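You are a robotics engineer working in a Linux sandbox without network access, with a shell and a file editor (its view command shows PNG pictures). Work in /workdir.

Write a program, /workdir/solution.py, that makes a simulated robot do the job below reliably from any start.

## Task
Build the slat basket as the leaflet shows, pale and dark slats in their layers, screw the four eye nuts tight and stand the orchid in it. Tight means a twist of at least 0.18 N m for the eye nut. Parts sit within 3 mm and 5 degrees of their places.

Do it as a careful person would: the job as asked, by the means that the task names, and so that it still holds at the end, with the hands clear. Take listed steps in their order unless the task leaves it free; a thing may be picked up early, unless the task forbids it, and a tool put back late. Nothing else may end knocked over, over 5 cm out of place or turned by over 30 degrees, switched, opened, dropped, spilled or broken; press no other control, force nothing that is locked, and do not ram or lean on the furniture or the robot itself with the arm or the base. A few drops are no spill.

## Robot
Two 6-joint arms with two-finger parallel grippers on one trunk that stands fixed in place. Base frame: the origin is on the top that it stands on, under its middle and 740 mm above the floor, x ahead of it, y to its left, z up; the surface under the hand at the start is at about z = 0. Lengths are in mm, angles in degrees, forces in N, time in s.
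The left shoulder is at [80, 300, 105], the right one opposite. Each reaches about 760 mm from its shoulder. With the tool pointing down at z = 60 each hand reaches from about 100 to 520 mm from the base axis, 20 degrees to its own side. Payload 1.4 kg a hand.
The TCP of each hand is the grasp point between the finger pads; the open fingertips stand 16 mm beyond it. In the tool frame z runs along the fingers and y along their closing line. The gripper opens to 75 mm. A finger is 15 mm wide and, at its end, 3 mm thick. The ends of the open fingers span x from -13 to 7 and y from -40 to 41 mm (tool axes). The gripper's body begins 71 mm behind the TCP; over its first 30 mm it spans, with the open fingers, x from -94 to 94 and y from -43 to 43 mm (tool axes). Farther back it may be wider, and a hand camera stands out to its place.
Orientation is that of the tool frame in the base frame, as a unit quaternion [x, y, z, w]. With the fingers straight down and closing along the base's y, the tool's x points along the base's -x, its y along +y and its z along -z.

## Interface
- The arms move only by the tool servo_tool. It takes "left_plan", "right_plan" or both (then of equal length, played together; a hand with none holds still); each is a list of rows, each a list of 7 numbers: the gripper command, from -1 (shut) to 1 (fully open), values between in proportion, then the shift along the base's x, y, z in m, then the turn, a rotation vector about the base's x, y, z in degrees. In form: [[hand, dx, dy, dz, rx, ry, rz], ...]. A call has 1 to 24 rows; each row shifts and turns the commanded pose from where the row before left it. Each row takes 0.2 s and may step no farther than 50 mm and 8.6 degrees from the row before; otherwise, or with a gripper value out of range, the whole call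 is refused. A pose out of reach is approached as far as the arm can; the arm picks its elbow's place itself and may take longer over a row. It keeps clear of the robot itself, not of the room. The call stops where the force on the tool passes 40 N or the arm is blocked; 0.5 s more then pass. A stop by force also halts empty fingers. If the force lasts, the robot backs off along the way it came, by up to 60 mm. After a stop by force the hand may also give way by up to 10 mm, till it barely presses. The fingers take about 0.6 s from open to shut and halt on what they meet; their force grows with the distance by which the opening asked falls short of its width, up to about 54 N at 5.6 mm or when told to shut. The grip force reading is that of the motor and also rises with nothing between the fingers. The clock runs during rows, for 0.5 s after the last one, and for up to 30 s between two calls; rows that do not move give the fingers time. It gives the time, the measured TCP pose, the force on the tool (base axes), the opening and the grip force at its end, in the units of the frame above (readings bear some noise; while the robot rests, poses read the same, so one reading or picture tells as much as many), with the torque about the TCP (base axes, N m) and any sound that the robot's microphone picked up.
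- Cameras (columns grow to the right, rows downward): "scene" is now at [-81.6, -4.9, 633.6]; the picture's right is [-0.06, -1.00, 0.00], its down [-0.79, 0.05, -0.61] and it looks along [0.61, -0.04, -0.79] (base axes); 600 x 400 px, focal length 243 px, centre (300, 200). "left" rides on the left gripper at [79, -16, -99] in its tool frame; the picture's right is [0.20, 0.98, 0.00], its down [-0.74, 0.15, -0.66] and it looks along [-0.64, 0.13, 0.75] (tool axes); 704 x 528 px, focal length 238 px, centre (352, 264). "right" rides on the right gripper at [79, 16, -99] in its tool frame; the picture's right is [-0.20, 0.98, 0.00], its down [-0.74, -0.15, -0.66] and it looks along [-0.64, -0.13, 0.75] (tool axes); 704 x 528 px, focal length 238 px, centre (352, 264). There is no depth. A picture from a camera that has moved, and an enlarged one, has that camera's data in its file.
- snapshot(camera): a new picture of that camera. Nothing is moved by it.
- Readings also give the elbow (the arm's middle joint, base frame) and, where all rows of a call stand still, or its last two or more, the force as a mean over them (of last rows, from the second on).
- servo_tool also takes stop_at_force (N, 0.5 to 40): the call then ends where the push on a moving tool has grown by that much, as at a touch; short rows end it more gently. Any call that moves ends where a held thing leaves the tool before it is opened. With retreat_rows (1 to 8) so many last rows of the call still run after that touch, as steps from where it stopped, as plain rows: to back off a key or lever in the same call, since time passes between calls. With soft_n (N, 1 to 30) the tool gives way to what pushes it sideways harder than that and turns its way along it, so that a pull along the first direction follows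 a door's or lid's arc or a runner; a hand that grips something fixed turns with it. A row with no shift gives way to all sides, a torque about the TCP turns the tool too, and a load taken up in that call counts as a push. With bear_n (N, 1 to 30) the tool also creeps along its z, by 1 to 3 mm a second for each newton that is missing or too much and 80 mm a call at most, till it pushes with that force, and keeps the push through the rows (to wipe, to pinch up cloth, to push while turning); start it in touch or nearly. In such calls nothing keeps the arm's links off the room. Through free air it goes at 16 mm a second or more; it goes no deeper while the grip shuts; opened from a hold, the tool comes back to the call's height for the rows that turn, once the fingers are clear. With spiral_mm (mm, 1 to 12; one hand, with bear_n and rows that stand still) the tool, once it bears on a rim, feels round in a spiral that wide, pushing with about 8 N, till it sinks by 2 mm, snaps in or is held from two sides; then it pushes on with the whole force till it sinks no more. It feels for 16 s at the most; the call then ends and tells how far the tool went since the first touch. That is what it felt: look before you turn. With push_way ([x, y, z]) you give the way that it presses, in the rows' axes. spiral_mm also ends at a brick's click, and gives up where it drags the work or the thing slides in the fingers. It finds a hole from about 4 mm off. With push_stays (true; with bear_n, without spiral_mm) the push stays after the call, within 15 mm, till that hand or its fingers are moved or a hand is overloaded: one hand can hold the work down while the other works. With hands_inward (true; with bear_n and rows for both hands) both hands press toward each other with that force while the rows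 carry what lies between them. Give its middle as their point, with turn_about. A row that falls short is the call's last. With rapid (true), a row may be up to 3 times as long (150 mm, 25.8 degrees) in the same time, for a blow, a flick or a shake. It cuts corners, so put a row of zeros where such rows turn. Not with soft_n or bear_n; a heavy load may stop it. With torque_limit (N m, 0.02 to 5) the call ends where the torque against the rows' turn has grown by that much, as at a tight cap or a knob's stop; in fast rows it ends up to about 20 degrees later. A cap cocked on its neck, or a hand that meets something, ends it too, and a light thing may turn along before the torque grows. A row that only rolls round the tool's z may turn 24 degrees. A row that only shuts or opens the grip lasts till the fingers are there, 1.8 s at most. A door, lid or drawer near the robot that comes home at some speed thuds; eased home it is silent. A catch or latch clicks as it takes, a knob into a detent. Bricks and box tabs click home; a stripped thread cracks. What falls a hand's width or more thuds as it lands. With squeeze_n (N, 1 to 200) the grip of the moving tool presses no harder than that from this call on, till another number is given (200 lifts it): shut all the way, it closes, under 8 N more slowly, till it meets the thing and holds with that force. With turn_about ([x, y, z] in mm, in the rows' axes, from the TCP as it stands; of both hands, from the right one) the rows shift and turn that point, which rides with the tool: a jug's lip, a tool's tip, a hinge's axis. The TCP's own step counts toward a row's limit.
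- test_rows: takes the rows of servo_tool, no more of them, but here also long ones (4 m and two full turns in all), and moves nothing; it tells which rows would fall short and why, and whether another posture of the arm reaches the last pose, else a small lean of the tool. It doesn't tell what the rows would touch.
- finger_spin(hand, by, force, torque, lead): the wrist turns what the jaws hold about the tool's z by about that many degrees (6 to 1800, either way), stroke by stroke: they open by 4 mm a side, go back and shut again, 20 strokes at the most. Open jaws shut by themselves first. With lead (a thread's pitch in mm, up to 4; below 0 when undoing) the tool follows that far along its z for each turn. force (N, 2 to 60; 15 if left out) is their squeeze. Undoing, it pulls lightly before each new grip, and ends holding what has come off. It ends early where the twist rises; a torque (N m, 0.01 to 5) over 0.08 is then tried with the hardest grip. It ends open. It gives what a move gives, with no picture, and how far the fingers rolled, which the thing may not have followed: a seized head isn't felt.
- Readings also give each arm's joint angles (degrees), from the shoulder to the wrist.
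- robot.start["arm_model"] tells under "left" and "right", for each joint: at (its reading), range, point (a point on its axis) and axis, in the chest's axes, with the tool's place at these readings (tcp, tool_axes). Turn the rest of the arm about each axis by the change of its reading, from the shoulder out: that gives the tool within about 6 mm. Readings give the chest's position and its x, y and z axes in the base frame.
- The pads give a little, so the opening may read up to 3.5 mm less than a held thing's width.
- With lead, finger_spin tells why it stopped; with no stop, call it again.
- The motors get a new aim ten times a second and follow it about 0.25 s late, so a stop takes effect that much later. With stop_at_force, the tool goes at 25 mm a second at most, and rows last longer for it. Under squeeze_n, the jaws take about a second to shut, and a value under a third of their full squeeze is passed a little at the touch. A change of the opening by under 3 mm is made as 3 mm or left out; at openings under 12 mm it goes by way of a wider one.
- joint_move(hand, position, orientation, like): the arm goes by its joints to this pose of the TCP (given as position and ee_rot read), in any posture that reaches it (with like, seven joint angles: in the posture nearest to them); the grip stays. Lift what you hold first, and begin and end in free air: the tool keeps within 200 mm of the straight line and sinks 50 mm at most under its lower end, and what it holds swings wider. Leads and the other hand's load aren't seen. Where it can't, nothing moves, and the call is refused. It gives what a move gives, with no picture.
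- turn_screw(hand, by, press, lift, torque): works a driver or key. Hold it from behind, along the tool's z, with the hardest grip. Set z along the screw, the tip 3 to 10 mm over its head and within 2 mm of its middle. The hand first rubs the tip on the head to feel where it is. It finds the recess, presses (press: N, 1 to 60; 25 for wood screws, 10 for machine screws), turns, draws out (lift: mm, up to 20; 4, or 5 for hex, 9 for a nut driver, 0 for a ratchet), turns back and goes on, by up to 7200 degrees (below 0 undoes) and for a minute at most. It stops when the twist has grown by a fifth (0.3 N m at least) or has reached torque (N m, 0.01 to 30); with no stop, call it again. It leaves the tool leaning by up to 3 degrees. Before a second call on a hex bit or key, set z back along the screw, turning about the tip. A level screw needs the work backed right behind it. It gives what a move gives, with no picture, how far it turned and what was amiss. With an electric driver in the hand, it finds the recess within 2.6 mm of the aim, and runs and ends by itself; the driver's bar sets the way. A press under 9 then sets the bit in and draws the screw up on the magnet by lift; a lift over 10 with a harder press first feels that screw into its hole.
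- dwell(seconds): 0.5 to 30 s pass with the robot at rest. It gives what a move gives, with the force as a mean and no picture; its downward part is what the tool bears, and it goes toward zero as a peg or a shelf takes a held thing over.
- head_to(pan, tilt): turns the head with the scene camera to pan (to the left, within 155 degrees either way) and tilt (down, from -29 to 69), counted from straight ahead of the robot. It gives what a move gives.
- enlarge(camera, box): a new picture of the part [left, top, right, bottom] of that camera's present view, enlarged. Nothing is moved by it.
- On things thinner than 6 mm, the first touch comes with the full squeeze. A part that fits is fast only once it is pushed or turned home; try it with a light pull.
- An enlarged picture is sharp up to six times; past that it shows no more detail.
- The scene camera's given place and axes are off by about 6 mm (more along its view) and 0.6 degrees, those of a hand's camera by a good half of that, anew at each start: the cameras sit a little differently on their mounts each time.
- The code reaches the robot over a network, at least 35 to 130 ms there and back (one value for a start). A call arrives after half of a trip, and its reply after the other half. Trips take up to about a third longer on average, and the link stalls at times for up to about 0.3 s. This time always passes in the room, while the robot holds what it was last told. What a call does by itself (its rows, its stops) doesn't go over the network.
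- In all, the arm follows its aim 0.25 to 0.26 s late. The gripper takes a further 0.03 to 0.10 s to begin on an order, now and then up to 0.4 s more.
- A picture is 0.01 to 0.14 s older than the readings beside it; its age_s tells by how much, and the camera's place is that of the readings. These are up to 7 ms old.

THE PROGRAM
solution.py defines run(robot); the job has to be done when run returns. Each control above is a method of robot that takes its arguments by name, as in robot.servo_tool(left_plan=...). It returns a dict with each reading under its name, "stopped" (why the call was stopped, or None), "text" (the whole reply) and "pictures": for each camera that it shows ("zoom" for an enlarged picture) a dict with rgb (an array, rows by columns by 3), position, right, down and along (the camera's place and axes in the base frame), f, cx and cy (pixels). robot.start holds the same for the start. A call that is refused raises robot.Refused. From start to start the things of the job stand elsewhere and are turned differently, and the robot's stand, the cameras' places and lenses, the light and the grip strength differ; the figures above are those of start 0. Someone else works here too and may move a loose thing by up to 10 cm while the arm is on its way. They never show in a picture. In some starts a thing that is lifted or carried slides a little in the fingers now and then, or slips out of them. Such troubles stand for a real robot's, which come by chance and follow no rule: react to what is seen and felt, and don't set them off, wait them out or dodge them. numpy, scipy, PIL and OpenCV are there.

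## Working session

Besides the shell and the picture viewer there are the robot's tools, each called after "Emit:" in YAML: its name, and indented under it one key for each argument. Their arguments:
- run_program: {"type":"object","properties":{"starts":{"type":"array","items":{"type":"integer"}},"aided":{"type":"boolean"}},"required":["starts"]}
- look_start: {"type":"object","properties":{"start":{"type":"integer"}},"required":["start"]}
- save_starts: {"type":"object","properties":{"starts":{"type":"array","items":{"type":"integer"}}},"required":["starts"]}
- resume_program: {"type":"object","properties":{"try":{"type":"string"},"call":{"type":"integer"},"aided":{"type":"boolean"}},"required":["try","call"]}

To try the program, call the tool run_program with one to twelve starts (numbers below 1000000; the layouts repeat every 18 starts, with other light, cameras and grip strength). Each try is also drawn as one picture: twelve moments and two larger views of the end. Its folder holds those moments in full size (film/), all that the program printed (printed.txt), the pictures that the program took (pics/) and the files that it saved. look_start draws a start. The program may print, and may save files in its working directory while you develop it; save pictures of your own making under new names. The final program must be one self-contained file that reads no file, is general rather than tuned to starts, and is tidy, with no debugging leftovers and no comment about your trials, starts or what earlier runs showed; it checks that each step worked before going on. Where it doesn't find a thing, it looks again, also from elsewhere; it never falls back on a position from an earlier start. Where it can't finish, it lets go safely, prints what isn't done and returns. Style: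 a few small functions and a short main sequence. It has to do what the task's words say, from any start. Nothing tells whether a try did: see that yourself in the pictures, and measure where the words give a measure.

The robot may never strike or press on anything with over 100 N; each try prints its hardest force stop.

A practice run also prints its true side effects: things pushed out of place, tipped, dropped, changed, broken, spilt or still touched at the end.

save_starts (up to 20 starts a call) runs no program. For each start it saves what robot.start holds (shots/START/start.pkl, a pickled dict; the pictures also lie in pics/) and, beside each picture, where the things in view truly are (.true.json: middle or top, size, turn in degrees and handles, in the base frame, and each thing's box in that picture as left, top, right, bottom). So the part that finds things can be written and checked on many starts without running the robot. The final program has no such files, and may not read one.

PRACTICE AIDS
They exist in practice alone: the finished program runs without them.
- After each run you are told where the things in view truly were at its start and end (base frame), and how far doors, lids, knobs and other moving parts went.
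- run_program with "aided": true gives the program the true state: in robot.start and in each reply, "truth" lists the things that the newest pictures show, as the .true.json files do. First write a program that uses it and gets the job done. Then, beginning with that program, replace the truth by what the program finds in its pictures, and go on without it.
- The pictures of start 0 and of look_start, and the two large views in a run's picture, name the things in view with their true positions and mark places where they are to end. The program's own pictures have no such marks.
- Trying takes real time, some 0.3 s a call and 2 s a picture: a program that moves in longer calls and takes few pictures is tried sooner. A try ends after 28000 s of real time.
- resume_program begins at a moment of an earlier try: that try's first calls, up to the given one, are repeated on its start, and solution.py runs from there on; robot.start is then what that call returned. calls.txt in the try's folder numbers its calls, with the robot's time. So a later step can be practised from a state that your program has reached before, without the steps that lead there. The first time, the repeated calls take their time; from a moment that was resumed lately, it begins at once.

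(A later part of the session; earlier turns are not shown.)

```bash
cd /workdir/dev; wc -l src/*.py; cat src/10_geometry.py src/20_vision.py
```

```text
  206 src/10_geometry.py
  239 src/20_vision.py
  206 src/30_things.py
  267 src/40_arm.py
  208 src/50_site.py
  125 src/60_survey.py
  298 src/70_handling.py
   82 src/80_basket.py
  138 src/82_nuts.py
   19 src/85_orchid.py
   77 src/90_main.py
 1865 total
"""Builds the slat basket, screws its eye nuts tight and stands the orchid in it.

Lengths are in mm. Poses are 4 x 4 matrices, in the base frame unless told otherwise.
"""
import copy
import itertools

import cv2
import numpy as np
from scipy.spatial.transform import Rotation as Rot


class Mishap(Exception):
    """A step that did not work."""


# ---------------------------------------------------------------- geometry

AXES, DEG = np.eye(3), np.pi / 180


def rx(a):
    c, s = np.cos(a), np.sin(a)
    return np.array([[1, 0, 0], [0, c, -s], [0, s, c]])


def ry(a):
    c, s = np.cos(a), np.sin(a)
    return np.array([[c, 0, s], [0, 1, 0], [-s, 0, c]])


def rz(a):
    c, s = np.cos(a), np.sin(a)
    return np.array([[c, -s, 0], [s, c, 0], [0, 0, 1]])


def pose(R=AXES, p=(0, 0, 0)):
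    T = np.eye(4)
    T[:3, :3], T[:3, 3] = R, p
    return T


def shift(x=0.0, y=0.0, z=0.0):
    return pose(p=(x, y, z))


def level(x, y, z, yaw):
    return pose(rz(yaw), (x, y, z))


def inv(T):
    return pose(T[:3, :3].T, -T[:3, :3].T @ T[:3, 3])


def apply(T, P):
    return np.asarray(P, float) @ T[:3, :3].T + T[:3, 3]


def nudge(d):
    """The pose of a shift d[:3] and a rotation vector d[3:]."""
    return pose(Rot.from_rotvec(d[3:]).as_matrix(), d[:3])


def twist(T):
    return np.r_[T[:3, 3], Rot.from_matrix(T[:3, :3]).as_rotvec()]


def heading(T):
    return np.arctan2(T[1, 0], T[0, 0])


def apart(A, B):
    return np.linalg.norm(A[:3, 3] - B[:3, 3])


def turned(A, B):
    return np.linalg.norm(twist(inv(A) @ B)[3:])


def between(A, B, share):
    """The pose at this share of the straight way from A to B."""
    return A @ nudge(share * twist(inv(A) @ B))


def unit(v):
    return v / (np.linalg.norm(v, axis=-1, keepdims=True) + 1e-9)


def grid(*ranges):
    return np.array(list(itertools.product(*ranges)), float)


def circle(radius, z=0.0, count=24):
    a = np.arange(count) * 2 * np.pi / count
    return np.c_[radius * np.cos(a), radius * np.sin(a), np.full(count, z)]


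def corners(box):
    """The corners of a box given as middle and half size."""
    return box[:3] + box[3:6] * grid(*3 * [(-1, 1)])


def spread(mm, degrees):
    """The information of a pose that is known this well along and about each axis."""
    return np.diag(np.r_[np.ones(3) * mm, np.ones(3) * degrees * DEG] ** -2.0)


# ---------------------------------------------------------------- the arms' build

SIDE = {"left": 1.0, "right": -1.0}
FOOT = {hand: np.array([60.0, 300.0 * side, 105.0]) for hand, side in SIDE.items()}
UPPER, FORE, WRIST, HAND, CRANK, FORE_BEND = 264.0, 252.3, 74.0, 166.3, 44.0, 13.76 * DEG
LOW = np.array([-148.0, -88.0, 2.0, -88.0, 2.0, -118.0]) * DEG
HIGH = np.array([173.0, 118.0, 175.0, 88.0, 178.0, 118.0]) * DEG
OPEN, TIP = 75.0, 16.0
FINGER = np.array([[16, -4, 6.5, 3], [6, -12.5, 7, 5], [-12, -25, 7.5, 11], [-39, -45, 8, 22], [-58, -85, 8, 27],
                   [-70, -85, 8, 23]])  # cuts through a finger: z, least x, most x, thickness
PALM = np.array([[-37, 0, -82, 57, 43, 19], [-44, 0, -115, 33, 33, 14]], float)


def chain(hand, q):
    """The places and axes of the six joints, and the tool's pose, at the joint angles q."""
    s, R = SIDE[hand], rz(-SIDE[hand] * q[0])
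    shoulder = FOOT[hand] + 20.0 * R[:, 0]
    elbow = shoulder + UPPER * (R @ ry(q[1]))[:, 2]
    wrist = elbow + FORE * (R @ ry(q[1] + q[2] - FORE_BEND))[:, 2]
    W = R @ ry(q[1] + q[2] + q[3])
    H = W @ rx(-s * (q[4] - np.pi / 2)) @ rz(-s * q[5])
    knuckle = wrist + WRIST * W[:, 2]
    places = np.array([FOOT[hand], shoulder, elbow, wrist, knuckle, knuckle])
    axes = np.array([-s * AXES[2], R[:, 1], R[:, 1], R[:, 1], -s * W[:, 0], -s * H[:, 2]])
    return places, axes, pose(H, knuckle + H @ [CRANK, 0, HAND])


def fk(hand, q):
    return chain(hand, q)[2]


def ik(hand, T):
    """The joint angles for a tool pose; beyond the links' length the elbow comes out straight."""
    s = SIDE[hand]
    knuckle = T[:3, 3] - T[:3, :3] @ [CRANK, 0, HAND] - FOOT[hand]
    azimuth = np.arctan2(knuckle[1], knuckle[0])
    R = rz(-azimuth) @ T[:3, :3]
    pitch = np.arctan2(R[0, 2], R[2, 2]) % (2 * np.pi)
    r, z = np.hypot(*knuckle[:2]) - 20.0 - WRIST * np.sin(pitch), knuckle[2] - WRIST * np.cos(pitch)
    bend = np.arccos(np.clip((r * r + z * z - UPPER ** 2 - FORE ** 2) / (2 * UPPER * FORE), -1, 1))
    lift = np.arctan2(r, z) - np.arctan2(FORE * np.sin(bend), UPPER + FORE * np.cos(bend))
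    return np.array([-s * azimuth, lift, bend + FORE_BEND, pitch - lift - bend - FORE_BEND,
                     np.pi / 2 + s * np.arcsin(np.clip(R[1, 2], -1, 1)), -s * np.arctan2(R[1, 0], R[1, 1])])


def leeway(q):
    """Degrees left to the nearest joint limit or to a nearly straight elbow."""
    return min((q - LOW).min(), (HIGH - q).min(), q[2] - FORE_BEND - 0.25) / DEG


def weight_torques(hand, q):
    """What the links' weight puts on each joint, in N m."""
    places, axes, T = chain(hand, q)
    middles = np.array([places[1:3].mean(0), places[2:4].mean(0), places[3], places[4], apply(T, [-35, 0, -95])])
    borne = np.array([1.4, 1.0, 0.4, 0.4, 0.7]) * (np.arange(6)[:, None] <= [1, 2, 2, 3, 5])
    lever = borne @ middles - borne.sum(1, keepdims=True) * places
    return -9.81e-3 * (axes[:, 0] * lever[:, 1] - axes[:, 1] * lever[:, 0])


def pointing(yaw, tilt, lean=0.0):
    """The tool's axes with the fingers tilted from straight down toward this yaw (degrees)."""
    return rz(yaw * DEG) @ ry((180 - tilt) * DEG) @ rx(lean * DEG)


def finger_cut(z, count):
    """Points round the cut at z through the finger on the +y side, with shut jaws."""
    least, most, thick = (np.interp(-z, -FINGER[:, 0], FINGER[:, k]) for k in (1, 2, 3))
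    return grid(np.linspace(least, most, count), (0, thick), [z])


def both_fingers(points, opening):
    one = points + np.eye(points.shape[1])[1] * opening / 2
    return one, one * (1 - 2 * np.eye(points.shape[1])[1])


def hand_hulls(opening):
    """The gripper as convex parts in the tool's frame."""
    parts = [np.r_[finger_cut(a, 2), finger_cut(b, 2)] for a, b in zip(FINGER[:, 0], FINGER[1:, 0])]
    return [f for part in parts for f in both_fingers(part, opening)] + [corners(box) for box in PALM]


def balls(points, radius):
    return np.c_[points, np.full(len(points), radius)]


FINGER_BALLS = balls(np.concatenate([finger_cut(z, 3 + int(16 - z) // 9) for z in (16, 12, 7, 1, *range(-6, -71, -8))]), 0)
PALM_BALLS = np.r_[balls(grid(np.linspace(-86, 6, 8), np.linspace(-35, 35, 6), (-79, -93)), 9),
                   balls(grid([-44], [0], (-115, -140, -165)), 36)]


def hand_balls(hand, opening):
    """The gripper, its camera and the camera's boom as balls in the tool's frame."""
    lens = [79, -16 * SIDE[hand], -101]
    return np.r_[(*both_fingers(FINGER_BALLS, opening), PALM_BALLS, balls(np.linspace([-14, 0, -125], lens, 12), 8),
                  balls([lens], 17))]


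def link_balls(places):
    return balls(np.concatenate([np.linspace(a, b, 6) for a, b in zip(places[1:4], places[2:5])]), 48)


# ---------------------------------------------------------------- pictures

TABLE, PALE, DARK, GREY, LEAF, BLACK, ANY = range(7)
HUES = np.array([[0.0, 0.0], [0.29, 0.22], [0.45, 0.15], [0.11, -0.12], [-0.2, 0.6]], np.float32)


def chroma(rgb, blur=0.8):
    light = np.log(cv2.GaussianBlur(rgb.astype(np.float32), (0, 0), blur) + 4)
    return light[..., :2] - light[..., 1:]


def table_hue(rgb):
    """The hue of the table, which is the greenest large thing under a hand."""
    hue = chroma(rgb, 1.5)[:220].reshape(-1, 2)
    return np.median(hue[hue[:, 0] < np.percentile(hue[:, 0], 30) + 0.04], axis=0)


def given_pose(picture):
    axes = Rot.from_matrix(np.array([picture["right"], picture["down"], picture["along"]]).T)
    return pose(axes.as_matrix(), picture["position"])


def pixels(image, uv):
    flat = uv.reshape(-1, uv.shape[-2], 2).astype(np.float32)
    out = cv2.remap(image, flat[..., 0], flat[..., 1], cv2.INTER_LINEAR, borderMode=cv2.BORDER_REPLICATE)
    return out.reshape(uv.shape[:-1] + image.shape[2:])


class Lens:
    """A camera at its pose, and the parts of its picture that are hidden."""

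    def __init__(self, picture, camera):
        self.f, self.centre = picture["f"], np.array([picture["cx"], picture["cy"]]) - 0.5
        self.pose, self.hidden = camera, np.zeros(picture["rgb"].shape[:2], np.uint8)

    def project(self, P):
        return self.f * P[..., :2] / np.maximum(P[..., 2:], 1.0) + self.centre

    def spots(self, P):
        """Where points of the base frame lie in the picture."""
        return self.project(apply(inv(self.pose), P))

    def rays(self, uv):
        return np.concatenate([(uv - self.centre) / self.f, np.ones_like(uv[..., :1])], -1)

    def ground(self, uv, z):
        """Where the rays of these pixels come down to the height z."""
        rays = self.rays(np.asarray(uv, float)) @ self.pose[:3, :3].T
        return self.pose[:3, 3] + rays * (z - self.pose[2, 3]) / np.minimum(rays[..., 2:], -1e-3)

    def shows(self, uv, border=3):
        h, w = self.hidden.shape
        u, v = np.moveaxis(np.round(np.clip(uv, -1, 9999)).astype(int), -1, 0)
        inside = (u >= border) & (v >= border) & (u < w - border) & (v < h - border)
        return inside & (self.hidden[v.clip(0, h - 1), u.clip(0, w - 1)] == 0)

    def hide(self, points, margin=1.0):
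        """Leave out what the hull of these points covers, widened by a margin (mm)."""
        P = apply(inv(self.pose), points)
        P = P[P[:, 2] > 5]
        if len(P) > 2:
            hull = cv2.convexHull(np.clip(self.project(P), -9999, 9999).astype(np.int32))
            cv2.fillConvexPoly(self.hidden, hull, 1)
            cv2.polylines(self.hidden, [hull], True, 1, int(min(2 * margin * self.f / P[:, 2].mean(), 200)) + 3)


class View(Lens):
    """A picture, with each pixel's likeness to the table, the two woods, grey things, leaves and black mesh."""

    def __init__(self, picture, camera, tint):
        super().__init__(picture, camera)
        self.rgb = picture["rgb"].astype(np.float32)
        hue = chroma(self.rgb) - tint
        far = np.stack([((hue[..., 0] - a) / 0.06) ** 2 + ((hue[..., 1] - b) / 0.09) ** 2 for a, b in HUES])
        like = np.exp(-0.5 * np.minimum(far - far.min(0), 40)).astype(np.float32)
        like, light = like / like.sum(0), self.rgb.mean(-1)
        table = np.median(np.append(light[like[TABLE] > 0.7], 90))
        mesh = cv2.GaussianBlur(cv2.morphologyEx(light, cv2.MORPH_OPEN, np.ones((5, 5))), (0, 0), 0.8) / table
        red = np.clip((self.rgb[..., 0] - self.rgb[..., 1]) / table / 0.08 - 0.5, 0, 1)
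        self.like = np.dstack([*like, np.clip((0.62 - mesh) / 0.17, 0, 1) * (1 - red)]).astype(np.float32)

    def lens(self):
        """The view without its picture, which takes much room."""
        lens = Lens({"f": self.f, "cx": 0, "cy": 0, "rgb": self.rgb}, self.pose)
        lens.centre, lens.hidden = self.centre, self.hidden
        return lens

    def tone(self, tone, uv):
        return pixels(self.like[..., tone], uv)


# ---------------------------------------------------------------- outlines
# A rim is a point on a body's outline, the outline's direction there and the way out of the body.

BEVEL = 1.0


def first_hit(boxes, eye, rays):
    """For each ray, the run to the first box (rows: middle, half size, tone) and that box's tone."""
    rays = np.where(np.abs(rays) < 1e-9, 1e-9, rays)[:, None]
    a, b = (boxes[:, :3] - boxes[:, 3:6] - eye) / rays, (boxes[:, :3] + boxes[:, 3:6] - eye) / rays
    near, far = np.minimum(a, b).max(-1), np.maximum(a, b).min(-1)
    near = np.where((near < far) & (far > 0), near, np.inf)
    run = near.min(1)
    return run, np.where(np.isfinite(run), boxes[near.argmin(1), 6], TABLE).astype(int)


def rounded(core, way, hint, radius, eye):
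    """The rims where the line of sight grazes a round edge about these core points."""
    out = unit(np.cross(way, core - eye))
    out = out * np.where((out * hint).sum(-1, keepdims=True) < 0, -1, 1)
    return np.stack([core + radius * out, np.broadcast_to(way, core.shape), out], 1)


def box_rims(box, eye, step, thin):
    """A box's outline, but for the edges behind a face that is seen under a thinner angle than this."""
    middle, half = box[:3], box[3:6] - BEVEL
    beyond = {(axis, sign): sign * (eye[axis] - middle[axis]) - half[axis] for axis in range(3) for sign in (-1, 1)}
    out, far = [np.zeros((0, 3, 3))], np.linalg.norm(eye - middle)
    for (axis, i, j), si, sj in itertools.product(itertools.permutations(range(3)), (-1, 1), (-1, 1)):
        if beyond[i, si] > 0 >= beyond[j, sj] and (j != 2 or 2 * half[j] * beyond[i, si] > thin * far ** 2):
            t = np.linspace(1.5 - half[axis], half[axis] - 1.5, max(3, int(2 * half[axis] / step)))
            corner = si * AXES[i] + sj * AXES[j]
            out.append(rounded(middle + corner * half + t[:, None] * AXES[axis], AXES[axis], corner, BEVEL, eye))
    return np.concatenate(out)


def cone_rims(foot, top, radii, eye, count):
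    """The two sides of an upright cylinder or slim cone."""
    core, side = np.linspace(foot, top, count), np.cross(AXES[2], np.subtract(foot, eye))
    return np.concatenate([rounded(core, AXES[2], s * side, np.linspace(*radii, count)[:, None], eye) for s in (-1, 1)])


def end_rims(radius, z, up, eye, count=36):
    """The round edge of a body's upper (up = 1) or lower (-1) end, where it is part of the outline."""
    out, core = circle(1, 0, count), circle(radius, z, count)
    keep = (((eye - core) * out).sum(1) > 0) != (up * (eye[2] - z) > 0)
    return rounded(core, np.cross(AXES[2], out), out + up * AXES[2], 0, eye)[keep]


def normals(view, X, rims):
    """Rims of a body at X (camera frame): their places, their pixels and their outward ways in the picture."""
    P = apply(X, rims[:, 0])
    uv = view.project(P)
    along, outward = (view.project(P + 0.1 * rims[:, k] @ X[:3, :3].T) - uv for k in (1, 2))
    n = unit(along[:, ::-1] * [1, -1])
    return P, uv, n * np.sign((n * outward).sum(1, keepdims=True))


def outline(view, X, boxes, posts=(), step=4.0, first=0):
    """The visible rims of boxes (from the first on) and grey posts at X, with the tones inside and outside of them."""
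    eye = inv(X)[:3, 3]
    parts = [(box_rims(box, eye, step, 4.0 / view.f), box[6]) for box in boxes[first:]]
    parts += [(cone_rims(foot, top, (radius, radius), eye, 7), GREY) for foot, top, radius in posts]
    rims = np.concatenate([r for r, _ in parts])
    inner = np.concatenate([np.full(len(r), tone, int) for r, tone in parts])
    P, uv, n = normals(view, X, rims)
    keep = (P[:, 2] > 20) & view.shows(uv) & (first_hit(boxes, eye, rims[:, 0] + 0.6 * rims[:, 2] - eye)[0] > 0.99)
    outer = [first_hit(boxes, eye, view.rays(uv + (s + 0.5 * view.f / P[:, 2:]) * n) @ X[:3, :3])[1] for s in (0.5, 3.0)]
    keep &= (outer[0] == outer[1]) & (outer[0] != inner)
    return rims[keep], inner[keep], outer[0][keep]


def plain_outline(view, X, rims, tone):
    keep = view.shows(view.project(apply(X, rims[:, 0])))
    return rims[keep], np.full(keep.sum(), tone), np.full(keep.sum(), ANY)


def contrast(view, uv, n, inner, outer, offsets):
    """How well each rim's two tones meet at these offsets along its normal, from 0 to 1."""
    def tones(steps):
        return sum(pixels(view.like, uv[:, None] + (offsets + s)[:, None] * n[:, None]) for s in steps) / len(steps)

    within, beyond, rows = tones((-1.2, -2.4)), tones((1.2, 2.4)), np.arange(len(uv))
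    other = np.where(outer[:, None] == ANY, 1 - beyond[rows, :, inner], beyond[rows, :, np.minimum(outer, GREY)])
    return within[rows, :, inner] * other


def match(view, uv, n, inner, outer, reach):
    """The offset of the picture's edge from each rim, and a weight for it."""
    offsets, near = np.arange(-reach, reach + 0.01, 0.5), np.arange(-2.5, 2.51, 0.25)
    good = contrast(view, uv, n, inner, outer, offsets)
    rough = offsets[(good * np.exp(-0.5 * (offsets / reach) ** 2)).argmax(1)]
    line = uv[:, None] + (rough[:, None] + near)[..., None] * n[:, None]
    change = pixels(view.rgb, line + 0.7 * n[:, None]) - pixels(view.rgb, line - 0.7 * n[:, None])
    wood_on_table = ((outer == TABLE) & (inner != GREY))[:, None]
    slope = np.where(wood_on_table, change[..., 1] - change[..., 0], np.linalg.norm(change, axis=-1))
    slope = np.maximum(slope - 0.55 * slope.max(1, keepdims=True), 0) + 1e-9
    offset = rough + (slope * near).sum(1) / slope.sum(1)
    return offset, good.max(1) * (good.max(1) > 0.25) * view.shows(uv + offset[:, None] * n)


class Fit:
    """A body moved from a guess till its edges lie on the picture's.

    prior is the information on the guess in the body's frame. Gives the pose, the information
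    that the picture added, the number of rims in view and the share of them that was found."""

    def __init__(self, view, guess, edges, prior, reaches=(8, 4, 2)):
        start = X = inv(view.pose) @ guess
        self.gained, self.share, self.count = np.zeros((6, 6)), 0.0, 0
        for reach in reaches:
            rims, inner, outer = edges(view, X)
            if len(rims) < 8:
                self.share = 0.0
                break
            _, uv, n = normals(view, X, rims)
            offset, weight = match(view, uv, n, inner, outer, reach)
            for scale in reach * np.array([0.7, 0.4, 0.3, 0.3]):
                P = apply(X, rims[:, 0])
                miss = offset + ((uv - view.project(P)) * n).sum(1)
                g = view.f / P[:, 2:] * np.c_[n, -(n * P[:, :2]).sum(1) / P[:, 2]] @ X[:3, :3]
                J, w = np.c_[g, np.cross(rims[:, 0], g)], weight / (1 + (miss / scale) ** 2) ** 2
                self.gained = J.T @ (w[:, None] * J)
                X = X @ nudge(np.linalg.solve(self.gained + prior, J.T @ (w * miss) - prior @ twist(inv(start) @ X)))
            self.share, self.count = np.mean((weight > 0) & (np.abs(miss) < 0.75 * reach)), len(rims)
        self.seen, self.pose = X, view.pose @ X


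def best_fit(view, guesses, edges, prior, reaches=(8, 4, 2)):
    return max((Fit(view, guess, edges, prior, reaches) for guess in guesses), key=lambda fit: fit.share)


def slide(view, guess, edges, reach):
    """Swing a body about the camera by up to reach pixels, to where its outline falls best on the picture."""
    X = inv(view.pose) @ guess
    rims, inner, outer = edges(view, X)
    if len(rims) < 8:
        return guess
    some = slice(None, None, len(rims) // 250 + 1)
    _, uv, n = normals(view, X, rims[some])
    moves, rows = grid(*2 * [np.arange(-reach, reach + 1, 2.0)]), np.arange(len(uv))
    soft = cv2.GaussianBlur(view.like, (0, 0), 1.5)
    own = pixels(soft, (uv - 3 * n)[:, None] + moves)[rows, :, inner[some]]
    other = pixels(soft, (uv + 3 * n)[:, None] + moves)[rows, :, np.minimum(outer[some], GREY)]
    a, b = unit(view.rays(uv.mean(0) + np.array([[0, 0], moves[(own * other).sum(0).argmax()]])))
    return view.pose @ nudge(np.r_[0, 0, 0, np.cross(a, b)]) @ X
```

```bash
cd /workdir/dev; cat src/30_things.py src/40_arm.py
```

```text
# ---------------------------------------------------------------- the things of the job

SLAT = np.array([0, 0, 0, 80.1, 8.85, 7.0])
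BOARD_TOP, ROD_PLACE, ROD_TOP, ROD_RADIUS, PITCH_OF_LAYERS = 7.8, 62.0, 128.8, 2.8, 14.0
FLOOR_TOP = BOARD_TOP + 2 * PITCH_OF_LAYERS
RODS = grid((-ROD_PLACE, ROD_PLACE), (-ROD_PLACE, ROD_PLACE), [ROD_TOP])
JIG_BOXES = np.array(
    [[0, 0, BOARD_TOP / 2, 108.1, 108.1, BOARD_TOP / 2, PALE]]
    + [[a * 79.7, b * 63.1, BOARD_TOP + 6, 7, 18.1, 6, PALE] for a in (-1, 1) for b in (-1, 1)]
    + [[a * 63.3, b * 88.2, BOARD_TOP + 6, 23.3, 7, 6, PALE] for a in (-1, 1) for b in (-1, 1)]
    + [[a * ROD_PLACE, 0, BOARD_TOP + 7, 8.8, 80.2, 7, DARK] for a in (-1, 1)]
    + [[0, b * 27, FLOOR_TOP - 7, 70.5, 6.6, 7, DARK] for b in (-1, 0, 1)])
BASE_BOXES_FROM = 9
THREADS = [(rod - [0, 0, 16], rod - [0, 0, 2], ROD_RADIUS) for rod in RODS]
RING, TUBE, COLLAR, COLLAR_TOP, NUT_FOOT = 11.0, 3.0, 9.0, -15.0, -25.0  # heights from the ring's middle
POT_FOOT, POT_WAIST, POT_RIM, POT_HEIGHT, ORCHID_HEIGHT = 21.0, 22.5, 26.0, 73.0, 146.0


def nut_distance(P):
    """How far points in an eye nut's frame lie outside of it."""
    x, y, z = np.moveaxis(P, -1, 0)
    ring = np.hypot(np.hypot(x, z) - RING, y) - TUBE
    side = np.hypot(x, y) - COLLAR + np.maximum(z - COLLAR_TOP, 0)
    return np.minimum(ring, np.maximum(side, np.maximum(NUT_FOOT - z, z - COLLAR_TOP - 3.5)))


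def pot_edges(view, X):
    eye = inv(X)[:3, 3]
    return plain_outline(view, X, np.r_[cone_rims((0, 0, 2), (0, 0, 52), (POT_FOOT, POT_WAIST), eye, 16),
                                        end_rims(POT_FOOT, 0, -1, eye)], BLACK)


def collar_edges(view, X):
    """The upper rim of a nut's collar, but for the part behind the ring."""
    out = circle(1, 0, 60)
    out = out[out[:, :2] @ unit(inv(X)[:2, 3]) > -0.5]
    return plain_outline(view, X, np.stack([COLLAR * out + [0, 0, COLLAR_TOP], np.cross(AXES[2], out), out], 1), GREY)


class Kind:
    """A sort of loose thing in one pose of rest; inside are points on it at rest, outside points on the bench round it."""

    def __init__(self, name, tone, edges, box, rest, inside, outside):
        self.name, self.tone, self.edges, self.box, self.rest = name, tone, edges, np.array(box, float), rest
        self.inside, self.outside = inside, outside
        self.skin = self.box[:3] + grid(*(np.linspace(-half, half, 2 + int(half / 4)) for half in self.box[3:]))

    def likeness(self, view, P):
        uv = view.spots(P)
        return np.where(view.shows(uv), view.tone(self.tone, uv), 0.4).astype(np.float32)

    def closely(self, view, T):
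        """The pose from a close view, in which even the bench's height may be found a little off."""
        return T


class Outlined(Kind):
    """A kind that is found by its outline, after moves (along, across, yaw) have been tried from a likely spot."""

    def __init__(self, moves, *rest):
        super().__init__(*rest)
        self.moves = moves

    def find(self, view, spot):
        """The resting pose near this spot that agrees best with the picture, and how well."""
        along, across, yaw = self.moves.T[..., None]

        def likeness(P):
            flat = spot[0] + 1j * spot[1] + np.exp(1j * yaw) * (P[:, 0] + along + 1j * (P[:, 1] + across))
            return self.likeness(view, np.dstack([flat.real, flat.imag, np.broadcast_to(P[:, 2], flat.shape)])).mean(1)

        scores = likeness(self.inside) - likeness(self.outside)
        along, across, yaw = self.moves[scores.argmax()]
        guess = level(spot[0], spot[1], 0, yaw) @ shift(along, across) @ self.rest
        if scores.max() < 0.45:
            return guess, 0.0
        reach = np.clip(4 * view.f / apart(view.pose, guess), 3, 16)
        fit = Fit(view, guess, self.edges, resting(guess), (reach, reach, max(reach / 2, 2), 2))
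        return fit.pose, scores.max() * fit.share * (fit.share > 0.5)

    def closely(self, view, T):
        return Fit(view, T, self.edges, resting(T, height=3.0), (6, 4, 3, 2)).pose


def nut_votes(T, eye, P):
    """For the rays through the points P: where a nut at T looks grey (+) and where what lies round it shows (-).

    What faces the bench mirrors it and tells nothing."""
    P = apply(inv(T), P)
    rays = unit(P - apply(inv(T), eye))
    along = (P[..., None, :] + np.arange(-21, 22, 1.4)[:, None] * rays[..., None, :]).astype(np.float32)
    gaps = nut_distance(along)
    hit = np.take_along_axis(along, (gaps < 0).argmax(-1)[..., None, None], -2)
    normal = unit(nut_distance(hit + 0.3 * AXES) - nut_distance(hit - 0.3 * AXES))
    upward = (rays - 2 * (rays * normal).sum(-1, keepdims=True) * normal) @ T[2, :3] > -0.2
    grey, around = (gaps.min(-1) < 0) & upward, (gaps.min(-1) > 0) & (gaps.min(-1) < 5)
    return (grey / max(grey.sum(), 1) - 1.5 * around / around.sum()).astype(np.float32)


class Nuts(Kind):
    def find(self, view, spot):
        """The resting pose near this spot that agrees best with the picture, and how well."""
        middle = apply(self.rest, self.box[:3])
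        starts = [shift(*(view.ground(view.spots(spot), middle[2] + above) - middle)[:2]) @ self.rest for above in (0, 12)]
        T, score = max((self.match(view, T, 3.0, 8, range(0, 360, 30)) for T in starts), key=lambda found: found[1])
        for least, cell, reach, turns in ((0.27, 2.5, 3, range(0, 360, 15)), (0.38, 1.0, 4, range(-12, 13, 4))):
            T, score = self.match(view, T, cell, reach, turns) if score > least else (T, 0.0)
        return T, score * (score > 0.44)

    def match(self, view, T, cell, reach, turns):
        """Try these turns about the vertical and shifts by up to reach cells across the line of sight."""
        eye, middle = view.pose[:3, 3], apply(T, self.box[:3])
        side = unit(np.cross(middle - eye, AXES[2]))
        ways, count = cell * np.array([side, unit(np.cross(middle - eye, side))]), int(24 / cell) + reach
        P = middle + np.dstack(np.mgrid[-count:count + 1, -count:count + 1]) @ ways
        poses = [level(*middle, turn * DEG) @ shift(*-middle) @ T for turn in turns]
        patch, window = self.likeness(view, P), P[reach:-reach, reach:-reach]
        scores = np.array([cv2.matchTemplate(patch, nut_votes(X, eye, window), cv2.TM_CCORR) for X in poses])
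        weights = scores - scores.max() + 0.02
        near = np.argwhere(weights > 0)
        near = near[np.abs(near - np.unravel_index(scores.argmax(), scores.shape)).max(1) <= 2]
        k, *place = np.average(near, 0, weights[tuple(near.T)])
        moved = view.ground(view.spots(middle + (np.array(place) - reach) @ ways), middle[2])
        return level(*moved, np.interp(k, range(len(turns)), turns) * DEG) @ shift(*-middle) @ T, scores.max()


def slat_kind(name, tone):
    beside = np.r_[grid(range(-60, 61, 24), (-21, 21), [7]), grid((-96, -91, 91, 96), [0], [7])]
    return Outlined(grid(range(-72, 73, 6), (-4, 0, 4), np.arange(0, 180, 3) * DEG),
                    name, tone, lambda view, X: outline(view, X, np.r_[SLAT, tone][None], step=2.5),
                    SLAT, shift(z=7), grid(np.linspace(-76, 76, 10), (-5, 5), [7]), beside)


SLATS = {PALE: slat_kind("pale slat", PALE), DARK: slat_kind("dark slat", DARK)}
NUT_BOX, NUT_PARTS = [0, 0, -5.5, 14, 9, 19.5], ([0, 0, 0, 14, 4.5, 14], [0, 0, -19, 9, 9, 6])
NUT = Nuts("eye nut", GREY, collar_edges, NUT_BOX, pose(ry(-102 * DEG) @ rz(90 * DEG), (0, 0, 5.3)),
           np.r_[circle(RING, 6, 10), grid((15, 20), (-3, 3), [15])], circle(27, 0, 12) + [5, 0, 0])
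UPRIGHT_NUT = Nuts("eye nut", GREY, collar_edges, NUT_BOX, shift(z=-NUT_FOOT),
                   circle(RING, 0, 10)[:, [0, 2, 1]] - [0, 0, NUT_FOOT], circle(27, 0, 12))
ORCHID = Outlined(grid(range(-60, 61, 3), range(-60, 61, 3), [0]),
                  "orchid", BLACK, pot_edges, [0, 0, ORCHID_HEIGHT / 2, 36, 36, ORCHID_HEIGHT / 2], pose(),
                  np.concatenate([circle(17, z, 6) for z in (3, 15, 30, 45)]),
                  np.concatenate([circle(r, z, 12) for r, z in ((28, 0), (36, 0), (33, 30))]))

STOCK = {"pale slat": 8, "dark slat": 6, "eye nut": 4, "orchid": 1}
AS_SUPPLIED = (*SLATS.values(), NUT, ORCHID)
KINDS = (*AS_SUPPLIED, UPRIGHT_NUT)


class Thing:
    def __init__(self, kind, T, score=1.0):
        self.kind, self.pose, self.score, self.failures = kind, T, score, 0

    def covers(self, point, margin):
        return (np.abs(apply(inv(self.pose), point) - self.kind.box[:3]) < self.kind.box[3:] + margin).all()

    def clashes(self, other):
        line = np.linspace(-1, 1, 9)[:, None] * AXES[0] * (other.kind.box[3] - 5) + other.kind.box[:3]
        return any(self.covers(point, 3) for point in apply(other.pose, line))


def merged(things):
    """The things without those that clash with one that was seen better."""
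    kept = []
    for thing in sorted(things, key=lambda t: -t.score):
        if not any(other.clashes(thing) or thing.clashes(other) for other in kept):
            kept.append(thing)
    return kept


def likely_spots(view, tone, centre, radius, cell=3.0):
    """Places on the table where this tone stands out from its surroundings, the clearest first."""
    steps = np.arange(-radius, radius + 1, cell)
    P = np.dstack([*np.meshgrid(centre[0] + steps, centre[1] + steps), np.full((len(steps),) * 2, 7.0)])
    uv = view.spots(P)
    shown = view.shows(uv) & (np.linalg.norm(P - view.pose[:3, 3], axis=-1) < 2.4 * view.pose[2, 3])
    like = np.where(shown, view.tone(tone, uv), 0).astype(np.float32)
    peak = cv2.GaussianBlur(like, (0, 0), 7 / cell) - cv2.GaussianBlur(like, (0, 0), 35 / cell)
    tops = (peak > 0.25) & (peak == cv2.dilate(peak, np.ones((11, 11))))
    return P[tops][np.argsort(-peak[tops])]


def resting(T, height=1.2):
    """The information, in a thing's own frame, that it rests on the table near the pose T."""
    axes = np.kron(np.eye(2), T[:3, :3])
    return axes.T @ spread([8, 8, height], [0.3, 0.3, 8]) @ axes


def on_the_bench(view, kind, T):
    """Whether the bench shows round a thing, as it does not round a drawing of it."""
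    uv = view.spots(apply(T @ inv(kind.rest), kind.outside * [1.2, 1.2, 0]))
    return view.shows(uv) @ (view.tone(TABLE, uv) - 0.25) > 0


def sightings(view, kind, centre, radius):
    """The things of one kind that a view shows on the table round this centre."""
    found = []
    for spot in likely_spots(view, kind.tone, centre, radius)[:40]:
        if any(thing.covers(spot, 12) for thing in found):
            continue
        T, score = kind.find(view, spot)
        if score > 0 and on_the_bench(view, kind, T):
            found.append(Thing(kind, T, score))
    return found


# ---------------------------------------------------------------- an arm

APEX = np.array([6.0, 1.5, TIP])  # the fingertip's corner that the hand's camera sees foremost
JOINTS, STAND, CAMERA = slice(0, 18), slice(18, 24), slice(24, 30)
USUAL_ERRORS = np.r_[np.zeros(6), 0, 0.08, 0.08, 0.55, 1.5, 0, 0, 0, 0, 0.15, 0, 0, np.zeros(12)]
ERROR_RANGES = np.r_[0.7, 1.2, 1.2, 4, 3, 4,  # the joints' offsets
                     0.01, 0.06, 0.1, 0.3, 0.6, 0.01,  # their sag for each N m
                     0.01, 0.1, 0.01, 0.2, 0.1, 0.05,  # their play toward the load
                     20, 6, 4, DEG, DEG, 1e-4,  # the foot's shift and lean
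                     2.5, 2.5, 5, 0.35 * DEG, 0.35 * DEG, 0.35 * DEG]  # the camera's place on the hand
JOINT_PLAY = np.array([0.15, 0.06, 0.06, 0.08, 0.1, 0.1]) * DEG
RUN_UP = np.array([1.2, 0, 0, 0, 1.5, 1.5]) * DEG


class Arm:
    """One arm. Its motors' readings are off by errors that are learnt from pictures.

    Methods take and give true poses; aim is the pose, as the motors read it, that they were last sent to."""

    def __init__(self, robot, hand):
        self.robot, self.hand, self.reply = robot, hand, robot.start
        self.picture = robot.start["pictures"][hand]
        self.tint, self.mount = table_hue(self.picture["rgb"]), inv(self.read()) @ given_pose(self.picture)
        self.expected, self.certainty = USUAL_ERRORS.copy(), np.diag(ERROR_RANGES ** -2.0)
        self.aim, self.opening, self.mask_margin = self.read(), OPEN, 7.0
        self.held = None  # the kind of the thing in the hand, and its pose there
        self.set_errors(USUAL_ERRORS)

    def set_errors(self, errors):
        self.errors, self.foot = errors, FOOT[self.hand] + errors[STAND][:3]
        self.stand = shift(*FOOT[self.hand]) @ nudge(errors[STAND]) @ shift(*-FOOT[self.hand])
        self.camera = self.mount @ nudge(errors[CAMERA])

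    def value(self, name):
        return np.array(self.reply[f"{self.hand}_{name}"], float)

    def read(self):
        return pose(Rot.from_quat(self.value("ee_rot")).as_matrix(), self.value("position"))

    def error_terms(self, q):
        load = weight_torques(self.hand, q + DEG * self.errors[:6])
        return DEG * np.c_[np.eye(6), np.diag(load), np.diag(np.tanh(load / 0.05))]

    def true_joints(self, q):
        return q + self.error_terms(q) @ self.errors[JOINTS]

    def motor_joints(self, true):
        q = true - DEG * self.errors[:6]
        for _ in range(2):
            q = q + true - self.true_joints(q)
        return q

    def chain(self, q):
        places, axes, T = chain(self.hand, q)
        return apply(self.stand, places), axes @ self.stand[:3, :3].T, self.stand @ T

    def fk(self, q):
        return self.stand @ fk(self.hand, q)

    def ik(self, T):
        return ik(self.hand, inv(self.stand) @ T)

    def joints(self):
        return self.true_joints(ik(self.hand, self.read()))

    def where(self):
        return self.fk(self.joints())

    def leeway(self, q):
        return min(leeway(q), leeway(q - DEG * self.errors[:6]))

    def lens(self, T, opening):
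        """What the hand's camera would see from this tool pose."""
        lens = Lens(self.picture, T @ self.camera)
        for hull in hand_hulls(opening):
            lens.hide(apply(T, hull))
        return lens

    def zoom_box(self, T, points, margin):
        """The part of the picture that holds these points, with a margin in pixels."""
        h, w = self.picture["rgb"].shape[:2]
        uv = Lens(self.picture, T @ self.camera).spots(points).clip(0, [w, h])
        low, high = uv.min(0) - margin, uv.max(0) + margin
        size = np.array([4, 3]) * int(np.clip(max((high - low) / [4, 3]), w / 24 + 1, w / 4))
        corner = np.clip((low + high - size) / 2, 0, [w, h] - size).astype(int)
        return [*corner.tolist(), *(corner + size).tolist()]

    def shoot(self, box=None):
        if box is None:
            return self.robot.snapshot(camera=self.hand)["pictures"][self.hand]
        return self.robot.enlarge(camera=self.hand, box=box)["pictures"]["zoom"]

    def look(self, points=None, margin=12):
        """A view from the hand's camera, enlarged to these points if any are given, with the hand left out."""
        T = self.where()
        view = View(self.shoot(None if points is None else self.zoom_box(T, points, margin)),
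                    T @ self.camera, self.tint)
        for hull in hand_hulls(self.value("width")):
            view.hide(apply(T, hull), self.mask_margin)
        DEV.view(self, view)  #DBG
        return view

    def rows_to(self, T):
        """The rows that take the aim to a pose, as few as may be."""
        start, grip = self.aim, float(np.clip(2 * self.opening / OPEN - 1, -1, 1))
        count = int(max(apart(start, T) / 48, turned(start, T) / (8.4 * DEG))) + 1
        for goal in (between(start, T, (k + 1) / count) for k in range(count)):
            step = np.round(goal[:3, 3] - self.aim[:3, 3], 1)
            turn = np.round(Rot.from_matrix(goal[:3, :3] @ self.aim[:3, :3].T).as_rotvec(degrees=True), 2)
            self.aim = pose(Rot.from_rotvec(turn * DEG).as_matrix() @ self.aim[:3, :3], self.aim[:3, 3] + step)
            yield [grip, *(step / 1000).tolist(), *turn.tolist()]

    def play(self, joints, **options):
        """Send the motors through these joint angles, a row each. Gives the reason of a stop, if any."""
        rows = [row for q in joints for row in self.rows_to(fk(self.hand, q))]
        for first in range(0, len(rows), 24):
            self.reply = self.robot.servo_tool(**{self.hand + "_plan": rows[first:first + 24]}, **options)
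            if self.reply["stopped"]:
                self.aim = self.read()
                say("stop", self.hand, self.reply["stopped"])  #DBG
                return self.reply["stopped"]
        return None

    def paced(self, waypoints, steps):
        """Motor joint angles along true waypoints, the tool going so many mm a row (and turning to match)."""
        joints = np.array([ik(self.hand, self.aim)] + [self.motor_joints(q) for q in waypoints])
        poses = [fk(self.hand, q) for q in joints]
        rows = [max(apart(A, B), 300 * turned(A, B), 150 * np.abs(a - b).max()) / step + 1e-6
                for A, B, a, b, step in zip(poses, poses[1:], joints, joints[1:], np.resize(steps, len(waypoints)))]
        clock = np.r_[0, np.cumsum(rows)]
        ticks = np.linspace(0, clock[-1], int(clock[-1]) + 2)[1:]
        return list(np.array([np.interp(ticks, clock, column) for column in joints.T]).T)

    def follow(self, waypoints, steps, **options):
        joints = self.paced(waypoints, steps)
        stop = self.play(joints + joints[-1:], **options)
        if stop:
            raise Mishap(f"the {self.hand} arm was stopped: {stop}")

    def line_to(self, T):
        start = self.fk(self.true_joints(ik(self.hand, self.aim)))
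        return [self.ik(between(start, T, share)) for share in np.linspace(0, 1, 9)[1:]]

    def straight(self, T, step=10.0, **options):
        self.follow(self.line_to(T), step, **options)

    def set_jaws(self, opening, rows=3):
        self.opening = opening
        self.play([ik(self.hand, self.aim)] * rows)
        return float(self.value("width"))

    def settle(self, T, step, within):
        """Go straight to T, and send the motors farther where the tool is left behind."""
        self.straight(T, step)
        for _ in range(2):
            say("  settle", self.where()[:3, 3] - T[:3, 3], self.value("contact_force"))  #DBG
            if apart(self.where(), T) > within:
                self.aim = between(self.aim, self.read(), 0.8)
                self.straight(T, 2.0)

    def arrive(self, T, within, marks=((0, 0, 0),), tries=4):
        """Come down to T with each joint turning the same way every time, and make up for what friction holds back,
        till these points of the tool's frame stand over their places."""
        for _ in range(tries):
            self.follow([self.ik(shift(z=10) @ T) + RUN_UP, self.ik(shift(z=3) @ T), self.ik(T)], [8, 4, 2])
            off = np.linalg.norm((apply(self.where(), marks) - apply(T, marks)) * [1, 1, 0.35], axis=1).max()
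            say("  arrive", off, (apply(self.where(), marks) - apply(T, marks)).ravel())  #DBG
            self.aim = between(self.aim, self.read(), np.clip(off / 3, 0.4, 0.9))
            if off < within:
                break


# ---------------------------------------------------------------- calibration

def twists_of(places, axes, B):
    """The motions, in the frame B, of a unit turn about each of these axes, as columns."""
    places, axes = apply(inv(B), places), axes @ B[:3, :3]
    return np.c_[np.cross(places, axes), axes].T


def motions_of(T, B):
    """The motions, in the frame B, of unit shifts along and turns about the axes of T, as columns."""
    turns = twists_of(np.tile(T[:3, 3], (3, 1)), T[:3, :3].T, B)
    return np.c_[np.r_[turns[3:], np.zeros((3, 3))], turns]


def pose_doubt(arm, q, B):
    """The covariance, in the frame B, that the joints' play gives to what the hand's camera sees."""
    J = twists_of(*arm.chain(q)[:2], B) * JOINT_PLAY
    return J @ J.T + np.linalg.inv(spread(0.25, 0.04))


class Calibration:
    """Finds the arms' errors and the jig's pose that agree best with all sightings of the jig."""

    def __init__(self, arms):
        self.arms, self.sights, self.jig = arms, [], None

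    def add(self, arm, fit, rounds=2):
        if self.jig is None:
            self.jig = level(*fit.pose[:2, 3], 0, heading(fit.pose))
        doubt = np.linalg.inv(fit.gained + spread(30, 10)) + pose_doubt(arm, arm.joints(), fit.pose)
        self.sights.append((arm, ik(arm.hand, arm.read()), fit.seen, np.linalg.inv(doubt)))
        for _ in range(rounds):
            self.improve()

    def residual(self, arm, q, seen):
        """How far the jig should lie from where it was seen, and how that changes with the arm's errors."""
        places, axes, T = arm.chain(arm.true_joints(q))
        camera = T @ arm.camera
        J = np.c_[twists_of(places, axes, self.jig) @ arm.error_terms(q),
                  motions_of(shift(*arm.foot), self.jig), motions_of(camera, self.jig)]
        return twist(inv(camera @ seen) @ self.jig), -J

    def improve(self):
        own = {arm: slice(3 + 30 * k, 33 + 30 * k) for k, arm in enumerate(self.arms)}
        H, g = 1e-9 * np.eye(63), np.zeros(63)
        for arm in self.arms:
            H[own[arm], own[arm]], g[own[arm]] = arm.certainty, arm.certainty @ (arm.expected - arm.errors)
        for arm, q, seen, weight in self.sights:
            J = np.c_[np.eye(6)[:, [0, 1, 5]], np.zeros((6, 60))]
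            miss, J[:, own[arm]] = self.residual(arm, q, seen)
            weight = weight / np.sqrt(1 + miss @ weight @ miss / 30)
            H, g = H + J.T @ weight @ J, g - J.T @ weight @ miss
        step = np.linalg.solve(H, g)
        self.jig = self.jig @ level(step[0], step[1], 0, step[2])
        for arm in self.arms:
            arm.set_errors(arm.errors + step[own[arm]])


def fingertips(arm):
    return np.concatenate(both_fingers(APEX[None], arm.value("width")))


def apex_pixel(bright, expected, way):
    """The foremost point of the dark finger that points this way near the expected pixel."""
    uv = np.dstack(np.meshgrid(np.arange(bright.shape[1]), np.arange(bright.shape[0])))
    near, ahead = np.linalg.norm(uv - expected, axis=-1) < 0.13 * bright.shape[1], (uv - expected) @ way
    finger, behind = np.percentile(bright[near & (ahead < 0)], 4), np.median(bright[near])
    _, labels, stats, _ = cv2.connectedComponentsWithStats((near & (bright < 0.6 * finger + 0.4 * behind)).astype(np.uint8))
    dark = labels == 1 + stats[1:, cv2.CC_STAT_AREA].argmax()
    tip = uv[dark & (ahead > ahead[dark].max() - 2.5)].mean(0)
    return tip + way * (ahead[dark].max() - (tip - expected) @ way + 0.5)


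def learn_fingertips(arm, pictures):
    """Correct the camera's place on the hand by the fingertips, the one thing that is dark in all these pictures."""
    bright = cv2.GaussianBlur(np.sort([p["rgb"].max(-1) for p in pictures], axis=0)[-2].astype(np.float32), (0, 0), 1)
    tips = fingertips(arm)

    def spots(error, points=tips):
        return Lens(pictures[0], arm.mount @ nudge(error)).spots(points)

    error = arm.errors[CAMERA]
    ways = unit(spots(error) - spots(error, tips * [0, 1.1, 0]))
    found = np.array([apex_pixel(bright, spot, way) for spot, way in zip(spots(error), ways)])
    DEV.tips(arm, bright, found)  #DBG
    J = np.array([(spots(error + 1e-4 * e) - spots(error)).ravel() / 1e-4 for e in np.eye(6)]).T
    miss, noise = (found - spots(error)).ravel() + J @ error, 0.6 * pictures[0]["f"] / 800
    weight = np.linalg.inv(noise ** 2 * np.eye(4) + 0.3 ** 2 * J[:, :3] @ J[:, :3].T)
    certainty = arm.certainty[CAMERA, CAMERA] + J.T @ weight @ J
    estimate = np.linalg.solve(certainty, J.T @ weight @ miss)
    if (miss - J @ estimate) @ weight @ miss < 40:
        arm.expected[CAMERA], arm.certainty[CAMERA, CAMERA], arm.mask_margin = estimate, certainty, 1.5
    say("tips", arm.hand, error[:3], estimate[:3], (miss - J @ estimate) @ weight @ miss)  #DBG
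```

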